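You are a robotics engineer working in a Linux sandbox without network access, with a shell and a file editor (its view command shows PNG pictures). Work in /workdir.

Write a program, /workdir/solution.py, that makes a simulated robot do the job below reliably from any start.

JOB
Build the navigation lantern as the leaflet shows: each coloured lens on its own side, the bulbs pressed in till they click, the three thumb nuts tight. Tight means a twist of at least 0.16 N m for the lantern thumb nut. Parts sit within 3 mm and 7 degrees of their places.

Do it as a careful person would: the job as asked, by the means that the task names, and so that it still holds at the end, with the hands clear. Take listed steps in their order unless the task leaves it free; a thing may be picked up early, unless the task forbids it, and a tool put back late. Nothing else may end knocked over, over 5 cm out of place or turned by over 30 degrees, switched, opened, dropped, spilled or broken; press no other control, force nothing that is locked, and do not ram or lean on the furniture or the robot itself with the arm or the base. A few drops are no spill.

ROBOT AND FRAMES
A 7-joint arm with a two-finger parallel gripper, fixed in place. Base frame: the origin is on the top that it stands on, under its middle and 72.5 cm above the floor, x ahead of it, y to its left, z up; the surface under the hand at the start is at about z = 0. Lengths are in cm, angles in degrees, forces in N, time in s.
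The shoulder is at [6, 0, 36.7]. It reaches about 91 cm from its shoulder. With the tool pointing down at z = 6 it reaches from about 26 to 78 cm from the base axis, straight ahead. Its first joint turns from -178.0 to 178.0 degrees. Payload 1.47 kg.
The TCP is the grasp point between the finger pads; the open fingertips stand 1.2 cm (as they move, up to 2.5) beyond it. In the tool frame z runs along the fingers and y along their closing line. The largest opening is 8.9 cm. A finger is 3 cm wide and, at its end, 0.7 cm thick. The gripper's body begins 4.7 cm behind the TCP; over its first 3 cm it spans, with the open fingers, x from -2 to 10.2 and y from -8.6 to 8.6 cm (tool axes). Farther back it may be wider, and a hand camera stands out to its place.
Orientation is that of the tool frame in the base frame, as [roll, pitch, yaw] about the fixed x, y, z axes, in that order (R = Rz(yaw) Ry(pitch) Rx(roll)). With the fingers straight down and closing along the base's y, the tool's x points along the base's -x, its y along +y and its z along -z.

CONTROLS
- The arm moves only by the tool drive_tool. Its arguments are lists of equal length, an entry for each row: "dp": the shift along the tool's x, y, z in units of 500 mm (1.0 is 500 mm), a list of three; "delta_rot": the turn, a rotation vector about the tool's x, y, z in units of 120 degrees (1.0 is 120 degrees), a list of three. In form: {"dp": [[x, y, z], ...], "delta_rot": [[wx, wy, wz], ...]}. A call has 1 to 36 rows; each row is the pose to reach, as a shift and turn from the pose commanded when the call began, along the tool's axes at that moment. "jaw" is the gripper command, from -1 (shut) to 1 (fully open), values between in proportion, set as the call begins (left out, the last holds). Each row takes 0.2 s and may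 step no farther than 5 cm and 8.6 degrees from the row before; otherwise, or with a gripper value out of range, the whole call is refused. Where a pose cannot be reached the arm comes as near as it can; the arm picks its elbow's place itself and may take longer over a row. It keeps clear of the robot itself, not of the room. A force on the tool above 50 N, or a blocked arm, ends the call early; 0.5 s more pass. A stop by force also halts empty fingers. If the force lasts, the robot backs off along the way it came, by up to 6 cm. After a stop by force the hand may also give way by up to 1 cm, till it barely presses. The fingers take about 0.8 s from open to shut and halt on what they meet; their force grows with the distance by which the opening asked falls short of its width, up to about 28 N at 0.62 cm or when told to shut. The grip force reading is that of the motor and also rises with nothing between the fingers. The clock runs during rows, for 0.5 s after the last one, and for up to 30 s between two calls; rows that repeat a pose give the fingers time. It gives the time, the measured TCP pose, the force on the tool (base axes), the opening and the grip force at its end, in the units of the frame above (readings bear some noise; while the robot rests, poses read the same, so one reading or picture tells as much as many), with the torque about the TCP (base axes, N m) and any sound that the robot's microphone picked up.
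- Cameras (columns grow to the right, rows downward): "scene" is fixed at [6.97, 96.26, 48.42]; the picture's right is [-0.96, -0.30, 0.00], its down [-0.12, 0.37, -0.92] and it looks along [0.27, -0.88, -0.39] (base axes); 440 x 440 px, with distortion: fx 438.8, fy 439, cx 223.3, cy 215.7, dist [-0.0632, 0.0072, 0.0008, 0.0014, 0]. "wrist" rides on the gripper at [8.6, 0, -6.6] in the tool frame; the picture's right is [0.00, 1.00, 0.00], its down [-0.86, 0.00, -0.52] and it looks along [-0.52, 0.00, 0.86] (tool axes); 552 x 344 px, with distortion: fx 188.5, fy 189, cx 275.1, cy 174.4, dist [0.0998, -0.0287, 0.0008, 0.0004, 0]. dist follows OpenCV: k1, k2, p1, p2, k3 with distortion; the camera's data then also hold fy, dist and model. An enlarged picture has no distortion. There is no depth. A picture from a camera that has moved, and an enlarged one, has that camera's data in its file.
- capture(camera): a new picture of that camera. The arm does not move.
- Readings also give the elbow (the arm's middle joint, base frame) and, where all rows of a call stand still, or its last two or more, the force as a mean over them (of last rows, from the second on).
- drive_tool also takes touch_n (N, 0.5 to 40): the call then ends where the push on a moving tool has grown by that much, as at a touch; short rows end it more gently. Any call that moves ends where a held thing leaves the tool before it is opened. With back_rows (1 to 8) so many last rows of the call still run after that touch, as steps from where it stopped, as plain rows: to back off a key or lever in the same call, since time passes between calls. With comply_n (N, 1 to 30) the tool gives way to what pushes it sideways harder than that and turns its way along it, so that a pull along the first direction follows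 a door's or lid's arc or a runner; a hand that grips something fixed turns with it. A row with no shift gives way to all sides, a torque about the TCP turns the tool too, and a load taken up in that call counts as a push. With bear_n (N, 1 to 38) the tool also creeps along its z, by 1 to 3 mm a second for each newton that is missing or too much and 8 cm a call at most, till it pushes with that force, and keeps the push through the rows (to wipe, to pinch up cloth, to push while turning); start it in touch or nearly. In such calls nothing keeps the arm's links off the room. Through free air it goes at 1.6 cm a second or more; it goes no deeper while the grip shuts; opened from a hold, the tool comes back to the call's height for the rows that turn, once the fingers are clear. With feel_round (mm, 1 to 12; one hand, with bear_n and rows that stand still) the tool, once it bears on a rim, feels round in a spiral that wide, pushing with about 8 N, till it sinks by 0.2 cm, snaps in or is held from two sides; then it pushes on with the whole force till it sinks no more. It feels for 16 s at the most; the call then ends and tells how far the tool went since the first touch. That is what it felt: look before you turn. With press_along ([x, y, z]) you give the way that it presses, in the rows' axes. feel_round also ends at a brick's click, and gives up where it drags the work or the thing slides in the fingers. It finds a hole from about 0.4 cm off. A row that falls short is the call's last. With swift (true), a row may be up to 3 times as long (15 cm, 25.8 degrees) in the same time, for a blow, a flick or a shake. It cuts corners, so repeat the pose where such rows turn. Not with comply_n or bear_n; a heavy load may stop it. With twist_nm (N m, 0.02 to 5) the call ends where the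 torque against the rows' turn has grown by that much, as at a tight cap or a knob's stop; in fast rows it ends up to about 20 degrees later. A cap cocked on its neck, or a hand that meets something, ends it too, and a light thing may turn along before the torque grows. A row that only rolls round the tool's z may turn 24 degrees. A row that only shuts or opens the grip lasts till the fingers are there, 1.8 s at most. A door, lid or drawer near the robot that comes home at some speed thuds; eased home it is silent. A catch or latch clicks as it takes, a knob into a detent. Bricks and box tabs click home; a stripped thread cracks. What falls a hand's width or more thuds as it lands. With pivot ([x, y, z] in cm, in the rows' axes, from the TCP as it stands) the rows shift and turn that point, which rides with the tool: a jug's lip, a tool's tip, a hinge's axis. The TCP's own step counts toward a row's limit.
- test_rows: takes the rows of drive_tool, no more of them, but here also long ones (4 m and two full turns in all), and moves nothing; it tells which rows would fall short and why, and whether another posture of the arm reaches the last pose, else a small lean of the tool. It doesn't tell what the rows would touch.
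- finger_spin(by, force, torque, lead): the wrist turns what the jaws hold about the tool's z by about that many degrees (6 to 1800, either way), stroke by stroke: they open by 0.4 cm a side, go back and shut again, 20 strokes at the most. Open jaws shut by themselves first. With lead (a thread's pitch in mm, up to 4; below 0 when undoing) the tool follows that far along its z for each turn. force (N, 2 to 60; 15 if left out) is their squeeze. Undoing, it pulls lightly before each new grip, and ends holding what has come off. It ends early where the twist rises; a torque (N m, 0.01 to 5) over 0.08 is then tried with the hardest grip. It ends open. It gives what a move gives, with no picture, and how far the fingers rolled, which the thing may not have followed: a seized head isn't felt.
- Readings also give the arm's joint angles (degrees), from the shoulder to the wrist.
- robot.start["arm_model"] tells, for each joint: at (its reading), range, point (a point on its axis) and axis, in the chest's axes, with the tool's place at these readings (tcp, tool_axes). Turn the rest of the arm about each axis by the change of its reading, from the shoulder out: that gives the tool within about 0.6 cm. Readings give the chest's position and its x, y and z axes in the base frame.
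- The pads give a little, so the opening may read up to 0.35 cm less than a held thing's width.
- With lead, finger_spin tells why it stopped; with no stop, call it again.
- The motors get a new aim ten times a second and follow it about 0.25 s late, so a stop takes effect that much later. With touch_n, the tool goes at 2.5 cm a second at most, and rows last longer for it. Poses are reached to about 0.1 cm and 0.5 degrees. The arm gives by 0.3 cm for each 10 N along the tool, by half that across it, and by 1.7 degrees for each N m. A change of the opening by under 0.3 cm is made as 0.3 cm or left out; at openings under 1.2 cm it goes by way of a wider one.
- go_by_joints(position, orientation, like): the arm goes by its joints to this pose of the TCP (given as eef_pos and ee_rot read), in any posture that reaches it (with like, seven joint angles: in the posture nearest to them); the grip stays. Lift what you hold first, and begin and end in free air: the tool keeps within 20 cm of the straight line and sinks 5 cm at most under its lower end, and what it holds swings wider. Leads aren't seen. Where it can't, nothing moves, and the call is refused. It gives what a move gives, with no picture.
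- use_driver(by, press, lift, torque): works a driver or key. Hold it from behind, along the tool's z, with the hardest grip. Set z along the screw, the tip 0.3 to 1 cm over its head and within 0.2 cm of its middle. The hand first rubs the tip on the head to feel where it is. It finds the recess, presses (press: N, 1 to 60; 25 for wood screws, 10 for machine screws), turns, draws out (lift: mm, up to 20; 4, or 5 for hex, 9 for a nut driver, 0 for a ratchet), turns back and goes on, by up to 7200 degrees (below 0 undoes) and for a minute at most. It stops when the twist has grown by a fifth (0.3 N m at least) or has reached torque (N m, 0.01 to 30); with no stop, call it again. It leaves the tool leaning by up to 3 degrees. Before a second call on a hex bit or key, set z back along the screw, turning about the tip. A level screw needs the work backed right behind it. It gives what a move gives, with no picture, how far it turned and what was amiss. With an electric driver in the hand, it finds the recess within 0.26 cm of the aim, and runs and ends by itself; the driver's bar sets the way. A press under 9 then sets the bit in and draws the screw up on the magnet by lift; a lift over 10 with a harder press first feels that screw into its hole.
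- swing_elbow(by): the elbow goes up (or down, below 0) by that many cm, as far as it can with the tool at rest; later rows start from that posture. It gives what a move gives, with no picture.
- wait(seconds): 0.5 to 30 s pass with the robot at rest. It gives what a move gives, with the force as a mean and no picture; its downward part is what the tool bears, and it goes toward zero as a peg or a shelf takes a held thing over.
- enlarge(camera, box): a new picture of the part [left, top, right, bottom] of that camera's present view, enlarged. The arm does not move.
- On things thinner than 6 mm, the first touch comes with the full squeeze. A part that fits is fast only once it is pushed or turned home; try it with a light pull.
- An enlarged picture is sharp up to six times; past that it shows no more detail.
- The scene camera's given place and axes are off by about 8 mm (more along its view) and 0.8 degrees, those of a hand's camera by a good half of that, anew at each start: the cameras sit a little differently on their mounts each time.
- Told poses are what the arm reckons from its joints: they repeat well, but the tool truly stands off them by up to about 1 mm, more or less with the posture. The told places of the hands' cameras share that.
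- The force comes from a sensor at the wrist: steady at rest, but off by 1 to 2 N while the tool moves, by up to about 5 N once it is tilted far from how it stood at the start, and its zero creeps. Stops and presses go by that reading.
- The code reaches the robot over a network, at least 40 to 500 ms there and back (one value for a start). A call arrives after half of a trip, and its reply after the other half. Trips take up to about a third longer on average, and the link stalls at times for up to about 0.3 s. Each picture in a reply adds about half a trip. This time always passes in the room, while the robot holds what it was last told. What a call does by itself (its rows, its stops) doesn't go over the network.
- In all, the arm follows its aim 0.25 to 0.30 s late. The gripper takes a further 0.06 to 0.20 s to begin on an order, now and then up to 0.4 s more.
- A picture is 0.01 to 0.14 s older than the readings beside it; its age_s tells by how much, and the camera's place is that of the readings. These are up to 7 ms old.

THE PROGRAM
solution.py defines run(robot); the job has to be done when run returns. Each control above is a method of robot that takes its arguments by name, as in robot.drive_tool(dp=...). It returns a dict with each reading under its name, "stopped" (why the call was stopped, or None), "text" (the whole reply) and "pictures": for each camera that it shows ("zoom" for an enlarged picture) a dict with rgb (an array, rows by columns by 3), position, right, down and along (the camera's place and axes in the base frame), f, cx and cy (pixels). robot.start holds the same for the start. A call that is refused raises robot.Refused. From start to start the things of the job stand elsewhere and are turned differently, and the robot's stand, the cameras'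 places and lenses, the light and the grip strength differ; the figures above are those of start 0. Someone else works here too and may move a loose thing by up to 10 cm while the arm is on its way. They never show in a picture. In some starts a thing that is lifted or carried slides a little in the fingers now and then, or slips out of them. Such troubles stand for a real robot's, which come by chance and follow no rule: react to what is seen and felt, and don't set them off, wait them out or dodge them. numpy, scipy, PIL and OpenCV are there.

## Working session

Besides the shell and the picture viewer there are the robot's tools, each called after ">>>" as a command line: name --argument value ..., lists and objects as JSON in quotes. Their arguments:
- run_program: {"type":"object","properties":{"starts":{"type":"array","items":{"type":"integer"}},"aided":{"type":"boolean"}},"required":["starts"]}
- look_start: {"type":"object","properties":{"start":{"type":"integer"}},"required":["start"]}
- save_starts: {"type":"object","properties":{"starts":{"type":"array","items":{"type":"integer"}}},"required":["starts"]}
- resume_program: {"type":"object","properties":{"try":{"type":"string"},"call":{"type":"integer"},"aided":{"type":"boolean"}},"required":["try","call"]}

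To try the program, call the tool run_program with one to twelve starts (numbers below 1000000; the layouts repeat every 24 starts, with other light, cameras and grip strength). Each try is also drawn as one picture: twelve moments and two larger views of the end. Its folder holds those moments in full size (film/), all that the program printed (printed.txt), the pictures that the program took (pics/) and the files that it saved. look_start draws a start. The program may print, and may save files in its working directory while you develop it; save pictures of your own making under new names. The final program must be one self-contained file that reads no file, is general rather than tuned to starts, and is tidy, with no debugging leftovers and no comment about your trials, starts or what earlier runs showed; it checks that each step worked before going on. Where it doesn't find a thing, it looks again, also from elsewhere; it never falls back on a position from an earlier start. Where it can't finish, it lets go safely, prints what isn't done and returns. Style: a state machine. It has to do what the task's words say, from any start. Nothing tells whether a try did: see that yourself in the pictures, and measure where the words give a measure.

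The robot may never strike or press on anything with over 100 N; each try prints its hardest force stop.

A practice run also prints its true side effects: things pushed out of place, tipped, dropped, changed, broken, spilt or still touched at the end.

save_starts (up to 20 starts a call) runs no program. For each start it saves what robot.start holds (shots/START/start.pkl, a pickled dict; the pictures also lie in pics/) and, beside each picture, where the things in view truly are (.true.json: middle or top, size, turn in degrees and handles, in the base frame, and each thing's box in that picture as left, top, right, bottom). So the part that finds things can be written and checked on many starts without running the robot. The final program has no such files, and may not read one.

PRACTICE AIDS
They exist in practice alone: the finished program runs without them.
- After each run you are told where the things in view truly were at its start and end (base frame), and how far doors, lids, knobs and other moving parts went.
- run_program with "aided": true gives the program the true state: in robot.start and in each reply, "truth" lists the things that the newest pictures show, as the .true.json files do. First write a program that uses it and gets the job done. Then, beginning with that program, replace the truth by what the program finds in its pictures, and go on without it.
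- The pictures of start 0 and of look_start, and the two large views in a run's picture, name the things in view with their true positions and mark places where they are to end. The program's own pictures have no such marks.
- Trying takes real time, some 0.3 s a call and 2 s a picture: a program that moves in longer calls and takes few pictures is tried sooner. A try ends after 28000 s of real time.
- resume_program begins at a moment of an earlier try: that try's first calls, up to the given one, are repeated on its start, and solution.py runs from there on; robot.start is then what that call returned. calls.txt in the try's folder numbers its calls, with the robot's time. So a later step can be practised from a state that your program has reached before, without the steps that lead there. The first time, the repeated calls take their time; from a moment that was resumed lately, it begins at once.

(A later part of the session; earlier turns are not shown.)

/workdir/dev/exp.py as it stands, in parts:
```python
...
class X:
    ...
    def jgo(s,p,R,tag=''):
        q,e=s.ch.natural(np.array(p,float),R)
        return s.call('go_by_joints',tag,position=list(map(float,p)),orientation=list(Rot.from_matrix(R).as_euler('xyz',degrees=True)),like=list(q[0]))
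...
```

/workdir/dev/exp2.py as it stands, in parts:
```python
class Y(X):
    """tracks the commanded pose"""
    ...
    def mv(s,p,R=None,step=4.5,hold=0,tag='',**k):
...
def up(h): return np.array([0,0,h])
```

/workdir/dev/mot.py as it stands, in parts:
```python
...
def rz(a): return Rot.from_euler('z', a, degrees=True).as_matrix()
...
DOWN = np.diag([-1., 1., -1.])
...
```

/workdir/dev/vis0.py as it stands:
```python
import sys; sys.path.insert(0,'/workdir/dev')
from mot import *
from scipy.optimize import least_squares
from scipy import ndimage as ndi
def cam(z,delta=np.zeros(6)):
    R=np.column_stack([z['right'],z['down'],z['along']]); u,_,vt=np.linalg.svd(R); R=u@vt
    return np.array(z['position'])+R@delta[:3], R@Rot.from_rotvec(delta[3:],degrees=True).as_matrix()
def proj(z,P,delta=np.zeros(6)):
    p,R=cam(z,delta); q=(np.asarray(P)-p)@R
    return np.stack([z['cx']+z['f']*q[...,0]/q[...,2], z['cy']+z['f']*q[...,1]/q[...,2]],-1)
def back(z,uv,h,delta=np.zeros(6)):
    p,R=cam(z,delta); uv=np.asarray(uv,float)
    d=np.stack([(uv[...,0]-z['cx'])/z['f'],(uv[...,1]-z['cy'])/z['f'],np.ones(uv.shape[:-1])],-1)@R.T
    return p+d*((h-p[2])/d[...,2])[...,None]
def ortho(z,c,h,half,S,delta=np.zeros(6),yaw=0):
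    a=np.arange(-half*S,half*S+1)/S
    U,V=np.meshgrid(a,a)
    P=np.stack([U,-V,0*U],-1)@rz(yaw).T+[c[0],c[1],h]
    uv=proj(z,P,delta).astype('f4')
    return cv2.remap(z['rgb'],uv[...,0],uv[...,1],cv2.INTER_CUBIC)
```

>>> resume_program --try "016_start0" --call 166 --aided true

```text
start 0: the program ran to its end; ended at 477 s after 15 calls; force stops 0; side effects: none; picture: runs/017_start0/film.png
truly, at the start (base frame, cm): lantern base middle [32.4, 7.0, 7.5], turned 88.0 degrees; red port lens middle [20.5, 23.0, 3.2], turned -90.0 degrees; light screen middle [20.5, -10.5, 3.1], turned -90.0 degrees; white stern lens middle [26.6, 25.5, 3.2], turned 85.0 degrees; light screen middle [20.5, -18.5, 3.1], turned -90.0 degrees; green starboard lens middle [20.5, 36.5, 3.2], turned -90.0 degrees; light screen middle [20.5, -26.5, 3.1], turned -90.0 degrees; middle deck middle [39.3, -15.4, 2.6], turned -90.0 degrees; round anchor lens middle [40.0, 21.6, 3.2], turned 105.0 degrees; lantern top middle [37.6, 43.0, 2.6], turned 38.0 degrees; lantern bulb middle [31.8, -4.1, 0.8], turned 63.0 degrees; lantern bulb middle [28.8, -17.2, 1.7], turned -39.0 degrees; lantern bulb middle [26.5, -21.5, 2.7], turned -90.0 degrees; lantern bulb middle [31.5, -35.5, 0.8], turned 12.0 degrees; lantern thumb nut middle [38.0, -24.9, 1.7], turned 97.0 degrees; lantern thumb nut middle [33.3, -31.0, 1.7], turned -25.0 degrees
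truly, at the end (base frame, cm): lantern base middle [32.4, 7.0, 7.5], turned 88.0 degrees; red port lens middle [34.9, 10.7, 5.7], turned -34.0 degrees; light screen middle [20.5, -10.5, 3.1], turned -90.0 degrees; white stern lens middle [28.2, 7.1, 5.7], turned 87.0 degrees; light screen middle [20.5, -18.5, 3.1], turned -90.0 degrees; green starboard lens middle [34.8, 3.2, 5.7], turned -148.0 degrees; middle deck middle [32.5, 6.9, 8.9], turned 88.0 degrees; round anchor lens middle [32.3, 6.8, 10.7], turned 69.0 degrees; lantern top middle [32.7, 6.9, 14.6], turned 88.0 degrees; lantern bulb middle [31.8, -4.1, 0.8], turned 63.0 degrees; lantern bulb middle [28.9, -17.4, 1.7], turned -67.0 degrees; lantern bulb middle [31.5, -35.5, 0.8], turned 12.0 degrees; lantern thumb nut middle [37.8, 6.8, 13.8], turned 129.0 degrees; lantern thumb nut middle [33.3, -31.0, 1.7], turned -25.0 degrees; lantern thumb nut middle [42.7, -29.1, 1.7], turned 151.0 degrees; leaflet middle [59.4, 7.2, 13.3], turned -90.0 degrees
spin [37.84, 6.82, 17.4] [179.8, 0.1, -0.1] F [0.1, -0.2, -0.3] T [0.02, 0.02, 0.01] op 3.52 0.0 27.7s/57.8r ['mean force: [0.19, -0.26, -0.33]', 'fingers rolled: 360.0', 'strokes: 4']
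      TRUTH lantern base [32.4, 7.0, 7.5] 88.0 0 [0.0, 15.0]
      TRUTH lantern top [32.4, 7.0, 14.2] 87.0 0 [12.9, 15.4]
      TRUTH lantern thumb nut [33.3, -31.0, 1.7] -25.0 0 [0.9, 2.4]
spin [37.81, 6.79, 16.96] [179.7, -0.1, -150.2] F [0.1, 0.1, -0.4] T [-0.02, 0.02, 0.01] op 3.56 0.0 62.3s/117.8r ['mean force: [0.26, 0.09, -0.31]', 'fingers rolled: 1050.0', 'strokes: 7']
      TRUTH lantern base [32.4, 7.0, 7.5] 88.0 0 [0.0, 15.0]
      TRUTH lantern top [32.4, 7.0, 14.2] 87.0 0 [12.9, 15.4]
      TRUTH lantern thumb nut [37.8, 6.8, 14.4] 165.0 0 [13.6, 15.1]
      TRUTH lantern thumb nut [33.3, -31.0, 1.7] -25.0 0 [0.9, 2.4]
spin [37.77, 6.8, 16.55] [-179.3, 0.2, -149.9] F [0.0, 0.0, -0.5] T [-0.02, -0.01, 0.0] op 3.56 0.0 70.9s/136.1r ['mean force: [0.0, 0.08, -0.49]', 'fingers rolled: 1080.0', 'strokes: 7']
      TRUTH lantern base [32.4, 7.0, 7.5] 88.0 0 [0.0, 15.0]
      TRUTH lantern top [32.5, 7.0, 14.2] 88.0 2 [12.7, 15.7]
      TRUTH lantern thumb nut [37.8, 6.8, 14.1] 165.0 0 [13.3, 14.8]
      TRUTH lantern thumb nut [33.3, -31.0, 1.7] -25.0 0 [0.9, 2.4]
spin [37.74, 6.83, 16.28] [-178.8, -0.3, -150.3] F [0.0, 0.1, -0.3] T [-0.02, 0.0, 0.02] op 3.56 0.0 70.6s/143.9r ['mean force: [-0.08, 0.12, -0.24]', 'fingers rolled: 1080.0', 'strokes: 7']
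      TRUTH lantern base [32.4, 7.0, 7.5] 88.0 0 [0.0, 15.0]
      TRUTH lantern top [32.7, 6.9, 14.6] 88.0 11 [12.0, 17.2]
      TRUTH lantern thumb nut [37.8, 6.8, 13.8] 165.0 0 [13.0, 14.5]
      TRUTH lantern thumb nut [33.3, -31.0, 1.7] -25.0 0 [0.9, 2.4]
spin [37.76, 6.82, 16.21] [179.3, 0.1, 21.9] F [-0.3, 0.2, -0.3] T [-0.03, -0.05, 0.01] op 3.56 0.0 25.0s/51.2r ['mean force: [-0.19, 0.1, -0.22]', 'fingers rolled: 56.0', 'strokes: 2', 'stopped: the twist at the wrist rose to the torque asked for']
      TRUTH lantern base [32.4, 7.0, 7.5] 88.0 0 [0.0, 15.0]
      TRUTH lantern top [32.7, 6.9, 14.6] 88.0 11 [12.0, 17.2]
      TRUTH lantern thumb nut [37.8, 6.8, 13.8] 129.0 0 [13.0, 14.5]
      TRUTH lantern thumb nut [33.3, -31.0, 1.7] -25.0 0 [0.9, 2.4]
```

```bash
cd /workdir; for s in 0 9; do grep -v "^t[01]" runs/013_start$s/printed.txt | sed 's/  */ /g' | cut -c1-120 | awk '{k=$1" "$2" "$3; if(k!=p && NR>1){print a; print b}; a=b; b=$0; p=k} END{print a; print b}'; done; python3 - <<'E'
import json,numpy as np
for s in range(24):
    T=json.load(open(f'/workdir/shots/{s}/pics/000_scene.true.json'))['things']+json.load(open(f'/workdir/shots/{s}/pics/000_wrist.true.json'))['things']
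    b=[t for t in T if t['name']=='lantern base'][0]; c=np.array(b['centre'][:2])-[6,0]; y=b['yaw']-90
    f=lambda r,A:[round(float(np.linalg.norm(c+r*np.array([np.cos(np.radians(a+y)),np.sin(np.radians(a+y))]))),1) for a in A]
    if np.linalg.norm(c)<32: print(s,round(np.linalg.norm(c),1),'rods',f(5.4,(0,112.5,-112.5)),'lens',f(5.3,(56.25,180,-56.25)))
E
```

```text
30 0 0 27 [-90. -40. 0. 156. -0. 64. 0.] [-90. -40. 0. 156. 0. 64. -0.]
30 0 0 25 [-90. -45. 0. 158. -0. 67. 0.] it found no way there; nothing moved
14 -90 0 22 [-90. -27. 0. 179. -0. 28. 90.] [-90. -27. -0. 179. -0. 28. 90.]
14 -90 0 20.5 [-90. -32. 0. 182. -0. 30. 90.] it found no way there; nothing moved
14 160 25 15 [ -97. -20. 0. 171. 7. 53. -172.] [ -94. -20. -3. 171. 6. 53. -172.]
14 160 25 13 [ -98. -25. 0. 175. 6. 54. -172.] [ -95. -25. -4. 175. 4. 54. -171.]
14 160 25 13 [ -98. -25. 0. 175. 6. 54. -172.] [ -95. -25. -4. 175. 4. 54. -171.]
14 0 15 27 [-90. -19. 0. 181. -0. 3. 0.] [-90. -19. -4. 181. -10. 3. 6.]
14 0 15 27 [-90. -19. 0. 181. -0. 3. 0.] [-90. -19. -4. 181. -10. 3. 6.]
 q4 25
22 0 0 23.5 [-90. -42. 0. 171. 0. 51. -0.] [-90. -42. 1. 170. 0. 51. -0.]
22 0 0 22 [-90. -47. 0. 173. 0. 54. -0.] it found no way there; nothing moved
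22 90 0 25 [-90. -37. 0. 168. 0. 49. -90.] [-89. -37. -1. 168. -0. 49. -90.]
22 90 0 23.5 [-90. -42. 0. 171. 0. 51. -90.] it found no way there; nothing moved
14 0 0 22 [-90. -27. 0. 179. 0. 28. -0.] [-89. -27. -1. 179. -1. 28. 1.]
14 0 0 20.5 [-90. -32. 0. 182. 0. 30. -0.] [-103. -33. 22. 181. 22. 32. -14.]
14 90 0 22 [-90. -27. 0. 179. 0. 28. -90.] [-89. -27. -1. 179. -1. 28. -89.]
14 90 0 20.5 [-90. -32. 0. 182. 0. 30. -90.] it found no way there; nothing moved
14 0 -25 15 [-90. -19. 0. 171. -0. 53. -0.] [-86. -19. -4. 171. -2. 53. 1.]
14 0 -25 13 [-90. -24. 0. 174. -0. 54. -0.] [-87. -24. -4. 174. -2. 54. 1.]
22 0 -25 15 [-90. -35. 0. 165. -0. 75. -0.] [-89. -36. -1. 165. -1. 75. 0.]
22 0 -25 13 [-90. -41. 0. 169. -0. 78. -0.] [-91. -42. 1. 169. 1. 78. -1.]
0 27.3 rods [32.5, 27.3, 24.3] lens [31.6, 22.3, 29.3]
2 25.6 rods [20.4, 26.9, 29.1] lens [22.0, 30.7, 24.3]
3 25.8 rods [24.2, 31.2, 22.3] lens [29.0, 28.2, 20.6]
4 30.0 rods [35.3, 29.5, 27.4] lens [34.0, 24.9, 32.4]
13 27.6 rods [23.2, 32.1, 27.3] lens [27.9, 32.2, 22.9]
15 29.2 rods [34.6, 26.9, 28.3] lens [31.9, 24.0, 33.0]
16 27.6 rods [23.2, 32.1, 27.3] lens [27.9, 32.2, 22.9]
21 29.5 rods [25.2, 34.1, 29.0] lens [30.0, 34.1, 24.7]
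```

```bash
cd /workdir; cat > /tmp/t.py <<'E'
def run(robot):
    x=Y(robot); x.mv(x.cp*[1,1,0]+up(38))
    a=15; u=np.array([np.cos(np.radians(a)),np.sin(np.radians(a)),0]); O=np.array([6,0,0])
    for h in (0,90,-135):
        R=rz(a+180+h)@DOWN; p=O+32*u+up(30); x.jgo(p,R)
        for z in (7,10,13,17,19,22,26):
            rs=np.arange(27,16,-.5)
            pts=[O+32*u+up(z)]+[O+r*u+up(z) for r in rs]
            t=robot.test_rows(dp=[list(R.T@(q-p)/50) for q in pts],delta_rot=[[0,0,0]]*len(pts))
            import re
            m=re.search(r'row (\d+)',t['text'])
            print(h,z,rs[int(m.group(1))-2] if m else None,t['text'][:400 if z==17 else 130].replace('\n','|'))
    print({k:v for k,v in t.items() if k!='text'})
    R=rz(-90+180)@DOWN; u=np.array([0,-1,0]); x.jgo(O+45*u+up(38),R)
    for h in (0,90):
        R=rz(90+h)@DOWN; x.jgo(O+30*u+up(25),R); x.cp,x.cR=O+30*u+up(25),R
        for z,r in ((17,24),(17,21),(17,20.3),(19,20.3),(19,19.5),(17,19),(22,21),(22,26)):
            x.mv(O+r*u+up(z),R,step=1); print(h,z,r,((x.p-O-r*u-up(z))*10).round(1),x.q)
E
cat dev/mot.py dev/chain.py dev/exp.py dev/exp2.py /tmp/t.py > solution.py
```

```text
(no output)
```

>>> run_program --starts '[17]' --aided true

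```text
start 17: the program ran to its end; ended at 46 s after 44 calls; force stops 0; side effects: none; picture: runs/018_start17/film.png
truly, at the start (base frame, cm): lantern base middle [29.5, 45.5, 7.5], turned -90.0 degrees; red port lens middle [19.8, 62.2, 3.2], turned -86.0 degrees; light screen middle [20.5, 29.5, 3.1], turned -90.0 degrees; white stern lens middle [34.6, 63.8, 3.2], turned 179.0 degrees; light screen middle [20.5, 21.5, 3.1], turned -90.0 degrees; green starboard lens middle [18.9, 75.7, 3.2], turned -86.0 degrees; light screen middle [20.5, 13.5, 3.1], turned -90.0 degrees; middle deck middle [38.3, 26.8, 2.6], turned -90.0 degrees; round anchor lens middle [43.4, 56.1, 2.8], turned -106.0 degrees; lantern top middle [30.7, 78.4, 2.7], turned 164.0 degrees; lantern bulb middle [26.5, 30.5, 2.7], turned -90.0 degrees; lantern bulb middle [40.2, 11.0, 1.7], turned -166.0 degrees; lantern bulb middle [45.3, 10.6, 1.7], turned 94.0 degrees; lantern bulb middle [31.4, 3.5, 0.8], turned 121.0 degrees; lantern thumb nut middle [35.4, 16.2, 1.7], turned -177.0 degrees; lantern thumb nut middle [42.6, 16.7, 1.7], turned 55.0 degrees
truly, at the end (base frame, cm): lantern base middle [29.5, 45.5, 7.5], turned -90.0 degrees; red port lens middle [19.8, 62.2, 3.2], turned -86.0 degrees; light screen middle [20.5, 29.5, 3.1], turned -90.0 degrees; white stern lens middle [34.6, 63.8, 3.2], turned 179.0 degrees; light screen middle [20.5, 21.5, 3.1], turned -90.0 degrees; green starboard lens middle [18.9, 75.7, 3.2], turned -86.0 degrees; light screen middle [20.5, 13.5, 3.1], turned -90.0 degrees; middle deck middle [38.3, 26.8, 2.6], turned -90.0 degrees; round anchor lens middle [43.4, 56.1, 2.8], turned -106.0 degrees; lantern top middle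 [30.7, 78.4, 2.7], turned 164.0 degrees; lantern bulb middle [26.5, 30.5, 2.7], turned -90.0 degrees; lantern bulb middle [40.2, 11.0, 1.7], turned -166.0 degrees; lantern bulb middle [45.3, 10.6, 1.7], turned 94.0 degrees; lantern bulb middle [31.4, 3.5, 0.8], turned 121.0 degrees; lantern thumb nut middle [35.4, 16.2, 1.7], turned -177.0 degrees; lantern thumb nut middle [42.6, 16.7, 1.7], turned 55.0 degrees
3.2, 13.0, 2.5], 'yaw': 164.0, 'tilt': 5, 'foot_top_z': [0.8, 4.6]}, {'name': 'lantern bulb', 'centre': [26.5, 30.5, 2.7], 'size': [1.6, 1.6, 3.6], 'yaw': -90.0, 'tilt': 0, 'foot_top_z': [0.9, 4.5]}, {'name': 'lantern bulb', 'centre': [40.2, 11.0, 1.7], 'size': [1.6, 1.6, 3.6], 'yaw': -166.0, 'tilt': 90, 'foot_top_z': [0.7, 2.6]}, {'name': 'lantern bulb', 'centre': [45.3, 10.6, 1.7], 'size': [1.6, 1.6, 3.6], 'yaw': 94.0, 'tilt': 90, 'foot_top_z': [0.7, 2.6]}, {'name': 'lantern bulb', 'centre': [31.4, 3.5, 0.8], 'size': [1.6, 1.6, 3.6], 'yaw': 121.0, 'tilt': 90, 'foot_top_z': [0.0, 1.6]}, {'name': 'lantern thumb nut', 'centre': [35.4, 16.2, 1.7], 'size': [2.4, 2.4, 1.5], 'yaw': -177.0, 'tilt': 0, 'foot_top_z': [0.9, 2.4]}, {'name': 'lantern thumb nut', 'centre': [42.6, 16.7, 1.7], 'size': [2.4, 2.4, 1.5], 'yaw': 55.0, 'tilt': 0, 'foot_top_z': [0.9, 2.4]}], 'pictures': {}}
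0 17 24 [ 0.1  0.  -0.5] [-87.2 -30.   -3.8 173.8  -3.1  36.2   2.2]
0 17 21 [ 0.1  0.  -0.5] [-88.7 -40.3  -2.  179.4  -2.   40.7   1.4]
0 17 20.3 [ 0.1  0.3 -0.1] [-89.7 -43.1  -0.5 180.6  -0.4  42.4   0.4]
0 19 20.3 [-0.1  0.4 -0.1] [-89.6 -48.5  -0.6 179.1  -0.6  49.3   0.4]
0 19 19.5 [-0.2  0.2 -0.1] [-89.6 -51.8  -0.6 180.3  -0.6  51.3   0.5]
 [6.02, -19.35, 18.38] [180.0, 0.0, -90.1] F [0.1, -0.4, 0.3] T [0.05, 0.02, 0.01] op 8.89 0.1 1.1s/0.8r ["out of reach, approached as far as the arm can: row 2 (row 2: the arm would meet the robot's body; short by 0.7 cm and 0.0 degrees)"]
0 17 19 [ 0.2 -3.5 13.8] [-89.6 -50.9  -0.7 181.1  -0.6  49.7   0.6]
0 22 21 [ 0.4 -3.4 13.4] [-89.2 -51.3  -0.9 172.5  -0.8  58.7   0.8]
0 22 26 [ 0.3 -4.2 13.7] [-88.6 -35.3  -1.5 164.5  -1.   50.8   1. ]
90 17 24 [-0.3  0.   0.2] [-86.8 -30.1  -4.4 173.6  -3.7  36.6 -87.5]
90 17 21 [0.3 0.2 0.2] [-89.3 -40.3  -1.  179.3  -1.   41.1 -89.2]
90 17 20.3 [ 0.  -0.6 -0.4] [-89.3 -42.6  -1.2 180.4  -1.2  42.3 -89.2]
90 19 20.3 [0.  0.3 0.4] [-90.2 -48.2   0.3 178.8   0.3  49.4 -90.1]
90 19 19.5 [0.  0.2 0.2] [-90.2 -51.7   0.2 180.2   0.2  51.4 -90.1]
 [5.98, -19.27, 18.05] [-179.9, 0.0, 0.0] F [0.3, -0.4, 0.2] T [0.06, 0.04, 0.0] op 8.89 0.1 1.0s/0.7r ["out of reach, approached as far as the arm can: row 2 (row 2: the arm would meet the robot's body; short by 0.4 cm and 0.0 degrees)"]
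90 17 19 [-0.2 -2.7 10.5] [-100.7  -51.4   17.1  181.1   17.3   50.4 -101. ]
90 22 21 [-0.1 -3.  10.2] [-103.6  -52.3   15.7  172.5   14.3   59.6 -101.2]
90 22 26 [-0.4 -3.  10.1] [-105.6  -36.2   16.9  164.6   12.7   51.3  -99.9]
```

```bash
cd /workdir; head -21 runs/018_start17/printed.txt | cut -c1-125 | grep -v "^-135 \(7\|10\|13\)"; sed -n 4p runs/018_start17/printed.txt; sed -n 22p runs/018_start17/printed.txt | cut -c1-700
```

```text
0 7 None every row is in reach
0 10 16.5 would fall short: row 23 (row 23: joint 4 at its end (1 is at the shoulder); short by 0.7 cm and 0.0 degrees; anoth
0 13 17.0 would fall short: row 22, 23 (row 22: joint 4 at its end (1 is at the shoulder); short by 0.4 cm and 0.0 degrees; a
0 17 None every row is in reach
0 19 None every row is in reach
0 22 None every row is in reach
0 26 None every row is in reach
90 7 16.5 would fall short: row 23 (row 23: the arm would meet the robot's body; short by 0.6 cm and 0.0 degrees; no clear po
90 10 16.5 would fall short: row 23 (row 23: joint 4 at its end (1 is at the shoulder); short by 0.7 cm and 0.0 degrees; anot
90 13 17.0 would fall short: row 22, 23 (row 22: joint 4 at its end (1 is at the shoulder); short by 0.4 cm and 0.0 degrees; 
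90 17 None every row is in reach
90 19 None every row is in reach
90 22 None every row is in reach
90 26 None every row is in reach
-135 17 16.5 would fall short: row 23 (row 23: joint 4, 7 at its end (1 is at the shoulder); short by 0.6 cm and 0.0 degrees;
-135 19 None every row is in reach
-135 22 None every row is in reach
-135 26 None every row is in reach
0 17 None every row is in reach
{'stopped': None, 'every row is in reach': '', 'truth': [{'name': 'lantern base', 'centre': [29.5, 45.5, 7.5], 'size': [16.0, 17.0, 15.0], 'yaw': -90.0, 'tilt': 0, 'foot_top_z': [0.0, 15.0]}, {'name': 'red port lens', 'centre': [19.8, 62.2, 3.2], 'size': [8.2, 2.1, 4.5], 'yaw': -86.0, 'tilt': 0, 'foot_top_z': [0.9, 5.4]}, {'name': 'light screen', 'centre': [20.5, 29.5, 3.1], 'size': [3.7, 0.3, 4.3], 'yaw': -90.0, 'tilt': 0, 'foot_top_z': [0.9, 5.2]}, {'name': 'white stern lens', 'centre': [34.6, 63.8, 3.2], 'size': [9.6, 2.9, 4.5], 'yaw': 179.0, 'tilt': 0, 'foot_top_z': [0.9, 5.4]}, {'name': 'light screen', 'centre': [20.5, 21.5, 3.1], 'size': [3.7, 0.3, 4.3], 'yaw': -90.0, 'tilt': 0, 'foot_
```

```bash
cd /workdir; cat > /tmp/m.py <<'E'
import sys; sys.path.insert(0,'dev')
from vis0 import *
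np.set_printoptions(suppress=True,precision=2)
d=np.array([-0.38,0.548,0.472,0.215,-0.345,0.009])
z=pickle.load(open('runs/007_start0/parts_top.pkl','rb'))
o=np.array([31.44,-19.12,0]); f=lambda n,uv,h: print(n,(back(z,uv,h,d)-o)[:,:2].round(2).tolist())
f('corners',[[157,102],[1184,97],[1186,1206],[157,1205]],.9)
f('cups',[[324,447],[812,444],[1060,445],[277,447],[372,447],[291,447],[357,447]],1.7)
f('holder top',[[312,209],[407,208],[642,207],[738,206],[738,222],[973,205],[1072,204]],2.2)
f('holder foot',[[327,243],[420,243],[641,242],[739,241]],.9)
f('screens',[[236,139],[405,138],[610,137],[781,136],[986,135],[1157,134]],5.2)
f('rails',[[1150,800],[1150,814],[1100,1045],[1100,1058],[507,942]],1.6)
f('deck',[[548,975],[1095,975],[822,702],[822,1250],[690,980],[702,980],[945,980],[957,980]],2.1)
z=pickle.load(open('runs/007_start0/lens_top.pkl','rb'))
o=np.array([31.44,29.88,0])
f('corners',[[216,199],[1144,197],[1145,1198],[216,1198]],.9)
f('rails',[[672,800],[672,815],[674,1020],[674,1034]],1.6)
f('red',[[210,207],[222,194],[542,192],[556,203],[384,263],[384,279]],5.4)
f('white',[[281,529],[294,517],[668,573],[682,567],[490,434],[490,450]],5.4)
f('round',[[325,938],[325,956],[325,1155],[325,1173]],5.4)
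E
python3 /tmp/m.py
```

```text
corners [[-13.93, -12.92], [-13.92, 12.99], [13.96, 12.96], [13.96, -12.96]]
cups [[-5.04, -8.46], [-5.07, 3.51], [-5.03, 9.56], [-5.04, -9.62], [-5.03, -7.28], [-5.04, -9.27], [-5.04, -7.65]]
holder top [[-10.68, -8.59], [-10.7, -6.3], [-10.69, -0.64], [-10.71, 1.67], [-10.32, 1.67], [-10.7, 7.31], [-10.72, 9.68]]
holder foot [[-10.34, -8.62], [-10.33, -6.26], [-10.33, -0.68], [-10.35, 1.79]]
screens [[-10.98, -9.28], [-10.99, -5.66], [-10.98, -1.28], [-10.99, 2.36], [-10.99, 6.72], [-10.99, 10.35]]
rails [[3.66, 11.77], [4.01, 11.77], [9.66, 10.54], [9.98, 10.54], [7.13, -4.0]]
deck [[7.8, -2.95], [7.8, 10.22], [1.22, 3.68], [14.42, 3.64], [7.92, 0.48], [7.92, 0.77], [7.92, 6.62], [7.92, 6.91]]
corners [[-13.99, -12.92], [-13.9, 12.99], [13.95, 12.93], [13.96, -12.99]]
rails [[2.79, -0.18], [3.2, -0.18], [8.79, -0.14], [9.17, -0.14]]
red [[-11.76, -11.08], [-12.07, -10.79], [-12.07, -3.14], [-11.8, -2.8], [-10.4, -6.92], [-10.01, -6.92]]
white [[-4.06, -9.4], [-4.34, -9.08], [-2.97, -0.16], [-3.12, 0.18], [-6.3, -4.39], [-5.92, -4.39]]
round [[5.71, -8.37], [6.14, -8.37], [10.88, -8.38], [11.31, -8.38]]
```

```bash
cd /workdir; python3 - <<'E'
import pickle,numpy as np
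for s in range(0,24,2):
    st=pickle.load(open(f'shots/{s}/start.pkl','rb')); print(s,st['chest position'],np.round(st['chest axes'][0],3),st['arm_model']['point'][0],st['joint angles'],st['pictures']['wrist']['f'])
E
cat > /tmp/m.py <<'E'
import sys; sys.path.insert(0,'dev')
from vis0 import *
d=np.array([-0.38,0.548,0.472,0.215,-0.345,0.009])
z=pickle.load(open('runs/007_start0/parts_top.pkl','rb')); z['rgb']=cv2.imread('runs/007_start0/parts_top.png')
c=back(z,[741,540],1.7,d); print(c)
def grid(o,S):
    for k in range(-20,21):
        x=o.shape[1]//2+int(k*S/10*2); cv2.line(o,(x,o.shape[0]//2-(12 if k%5==0 else 4)),(x,o.shape[0]//2),(0,0,255))
    return o
a=grid(ortho(z,c,1.9,2.2,100,d,23),100)
z2=pickle.load(open('runs/007_start0/base_top.pkl','rb')); z2['rgb']=cv2.imread('runs/007_start0/base_top.png')
b=ortho(z2,[32.337,6.845],1.5,11,40,d,-1.67)
for k in range(-10,11): cv2.line(b,(440+40*k,0),(440+40*k,12),(0,0,255)); cv2.line(b,(0,440+40*k),(12,440+40*k),(0,0,255))
n=grid(ortho(z,[37.955,-24.996],2.4,2.2,100,d),100)
cv2.imwrite('pics/v.png',np.hstack([np.vstack([a,n])[:881],b]))
E
python3 /tmp/m.py
```

```text
0 [-0.03, 0.02, 36.69] [1. 0. 0.] [6.0, 0.0, 0.0] [94.8, -32.9, -68.8, 128.0, -32.9, 68.7, -137.3] 188.5
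2 [0.01, -0.0, 36.68] [1. 0. 0.] [6.0, 0.0, 0.0] [35.7, 3.3, 7.3, 111.6, -0.5, 65.1, -136.9] 188.5
4 [-0.0, -0.01, 36.7] [1. 0. 0.] [6.0, 0.0, 0.0] [-104.3, -53.8, 71.1, 128.9, 50.7, 80.4, 124.0] 188.5
6 [-0.01, -0.01, 36.7] [1. 0. 0.] [6.0, 0.0, 0.0] [-98.7, -8.3, 3.5, 124.1, 0.5, 64.2, 84.5] 188.5
8 [-0.0, 0.0, 36.71] [1. 0. 0.] [6.0, 0.0, 0.0] [90.0, -36.4, -67.5, 129.6, -35.6, 70.2, -139.2] 188.5
10 [-0.0, -0.0, 36.73] [1. 0. 0.] [6.0, 0.0, 0.0] [-103.5, -7.3, 2.5, 121.3, 0.3, 66.0, 78.8] 188.5
12 [-0.02, 0.01, 36.69] [1. 0. 0.] [6.0, 0.0, 0.0] [-99.7, -19.5, 4.7, 132.7, 1.7, 66.9, 84.0] 188.5
14 [0.02, 0.0, 36.7] [1. 0. 0.] [6.0, 0.0, 0.0] [-86.2, -14.1, 4.0, 128.1, 1.1, 66.0, 97.2] 188.5
16 [0.01, 0.0, 36.69] [1. 0. 0.] [6.0, 0.0, 0.0] [-94.5, -8.9, 4.3, 135.5, 0.8, 53.3, 89.2] 188.5
18 [0.0, 0.01, 36.71] [1. 0. 0.] [6.0, 0.0, 0.0] [-91.1, -14.8, 5.7, 142.6, 1.9, 52.2, 93.3] 188.5
20 [-0.0, -0.0, 36.68] [1. 0. 0.] [6.0, 0.0, 0.0] [-86.2, 0.9, -1.0, 126.9, 0.0, 52.1, 92.8] 188.5
22 [-0.01, -0.01, 36.69] [1. 0. 0.] [6.0, 0.0, 0.0] [-70.5, -0.9, -0.7, 127.5, -0.1, 53.3, 108.9] 188.5
[ 28.71331804 -17.35539506   1.7       ]
```

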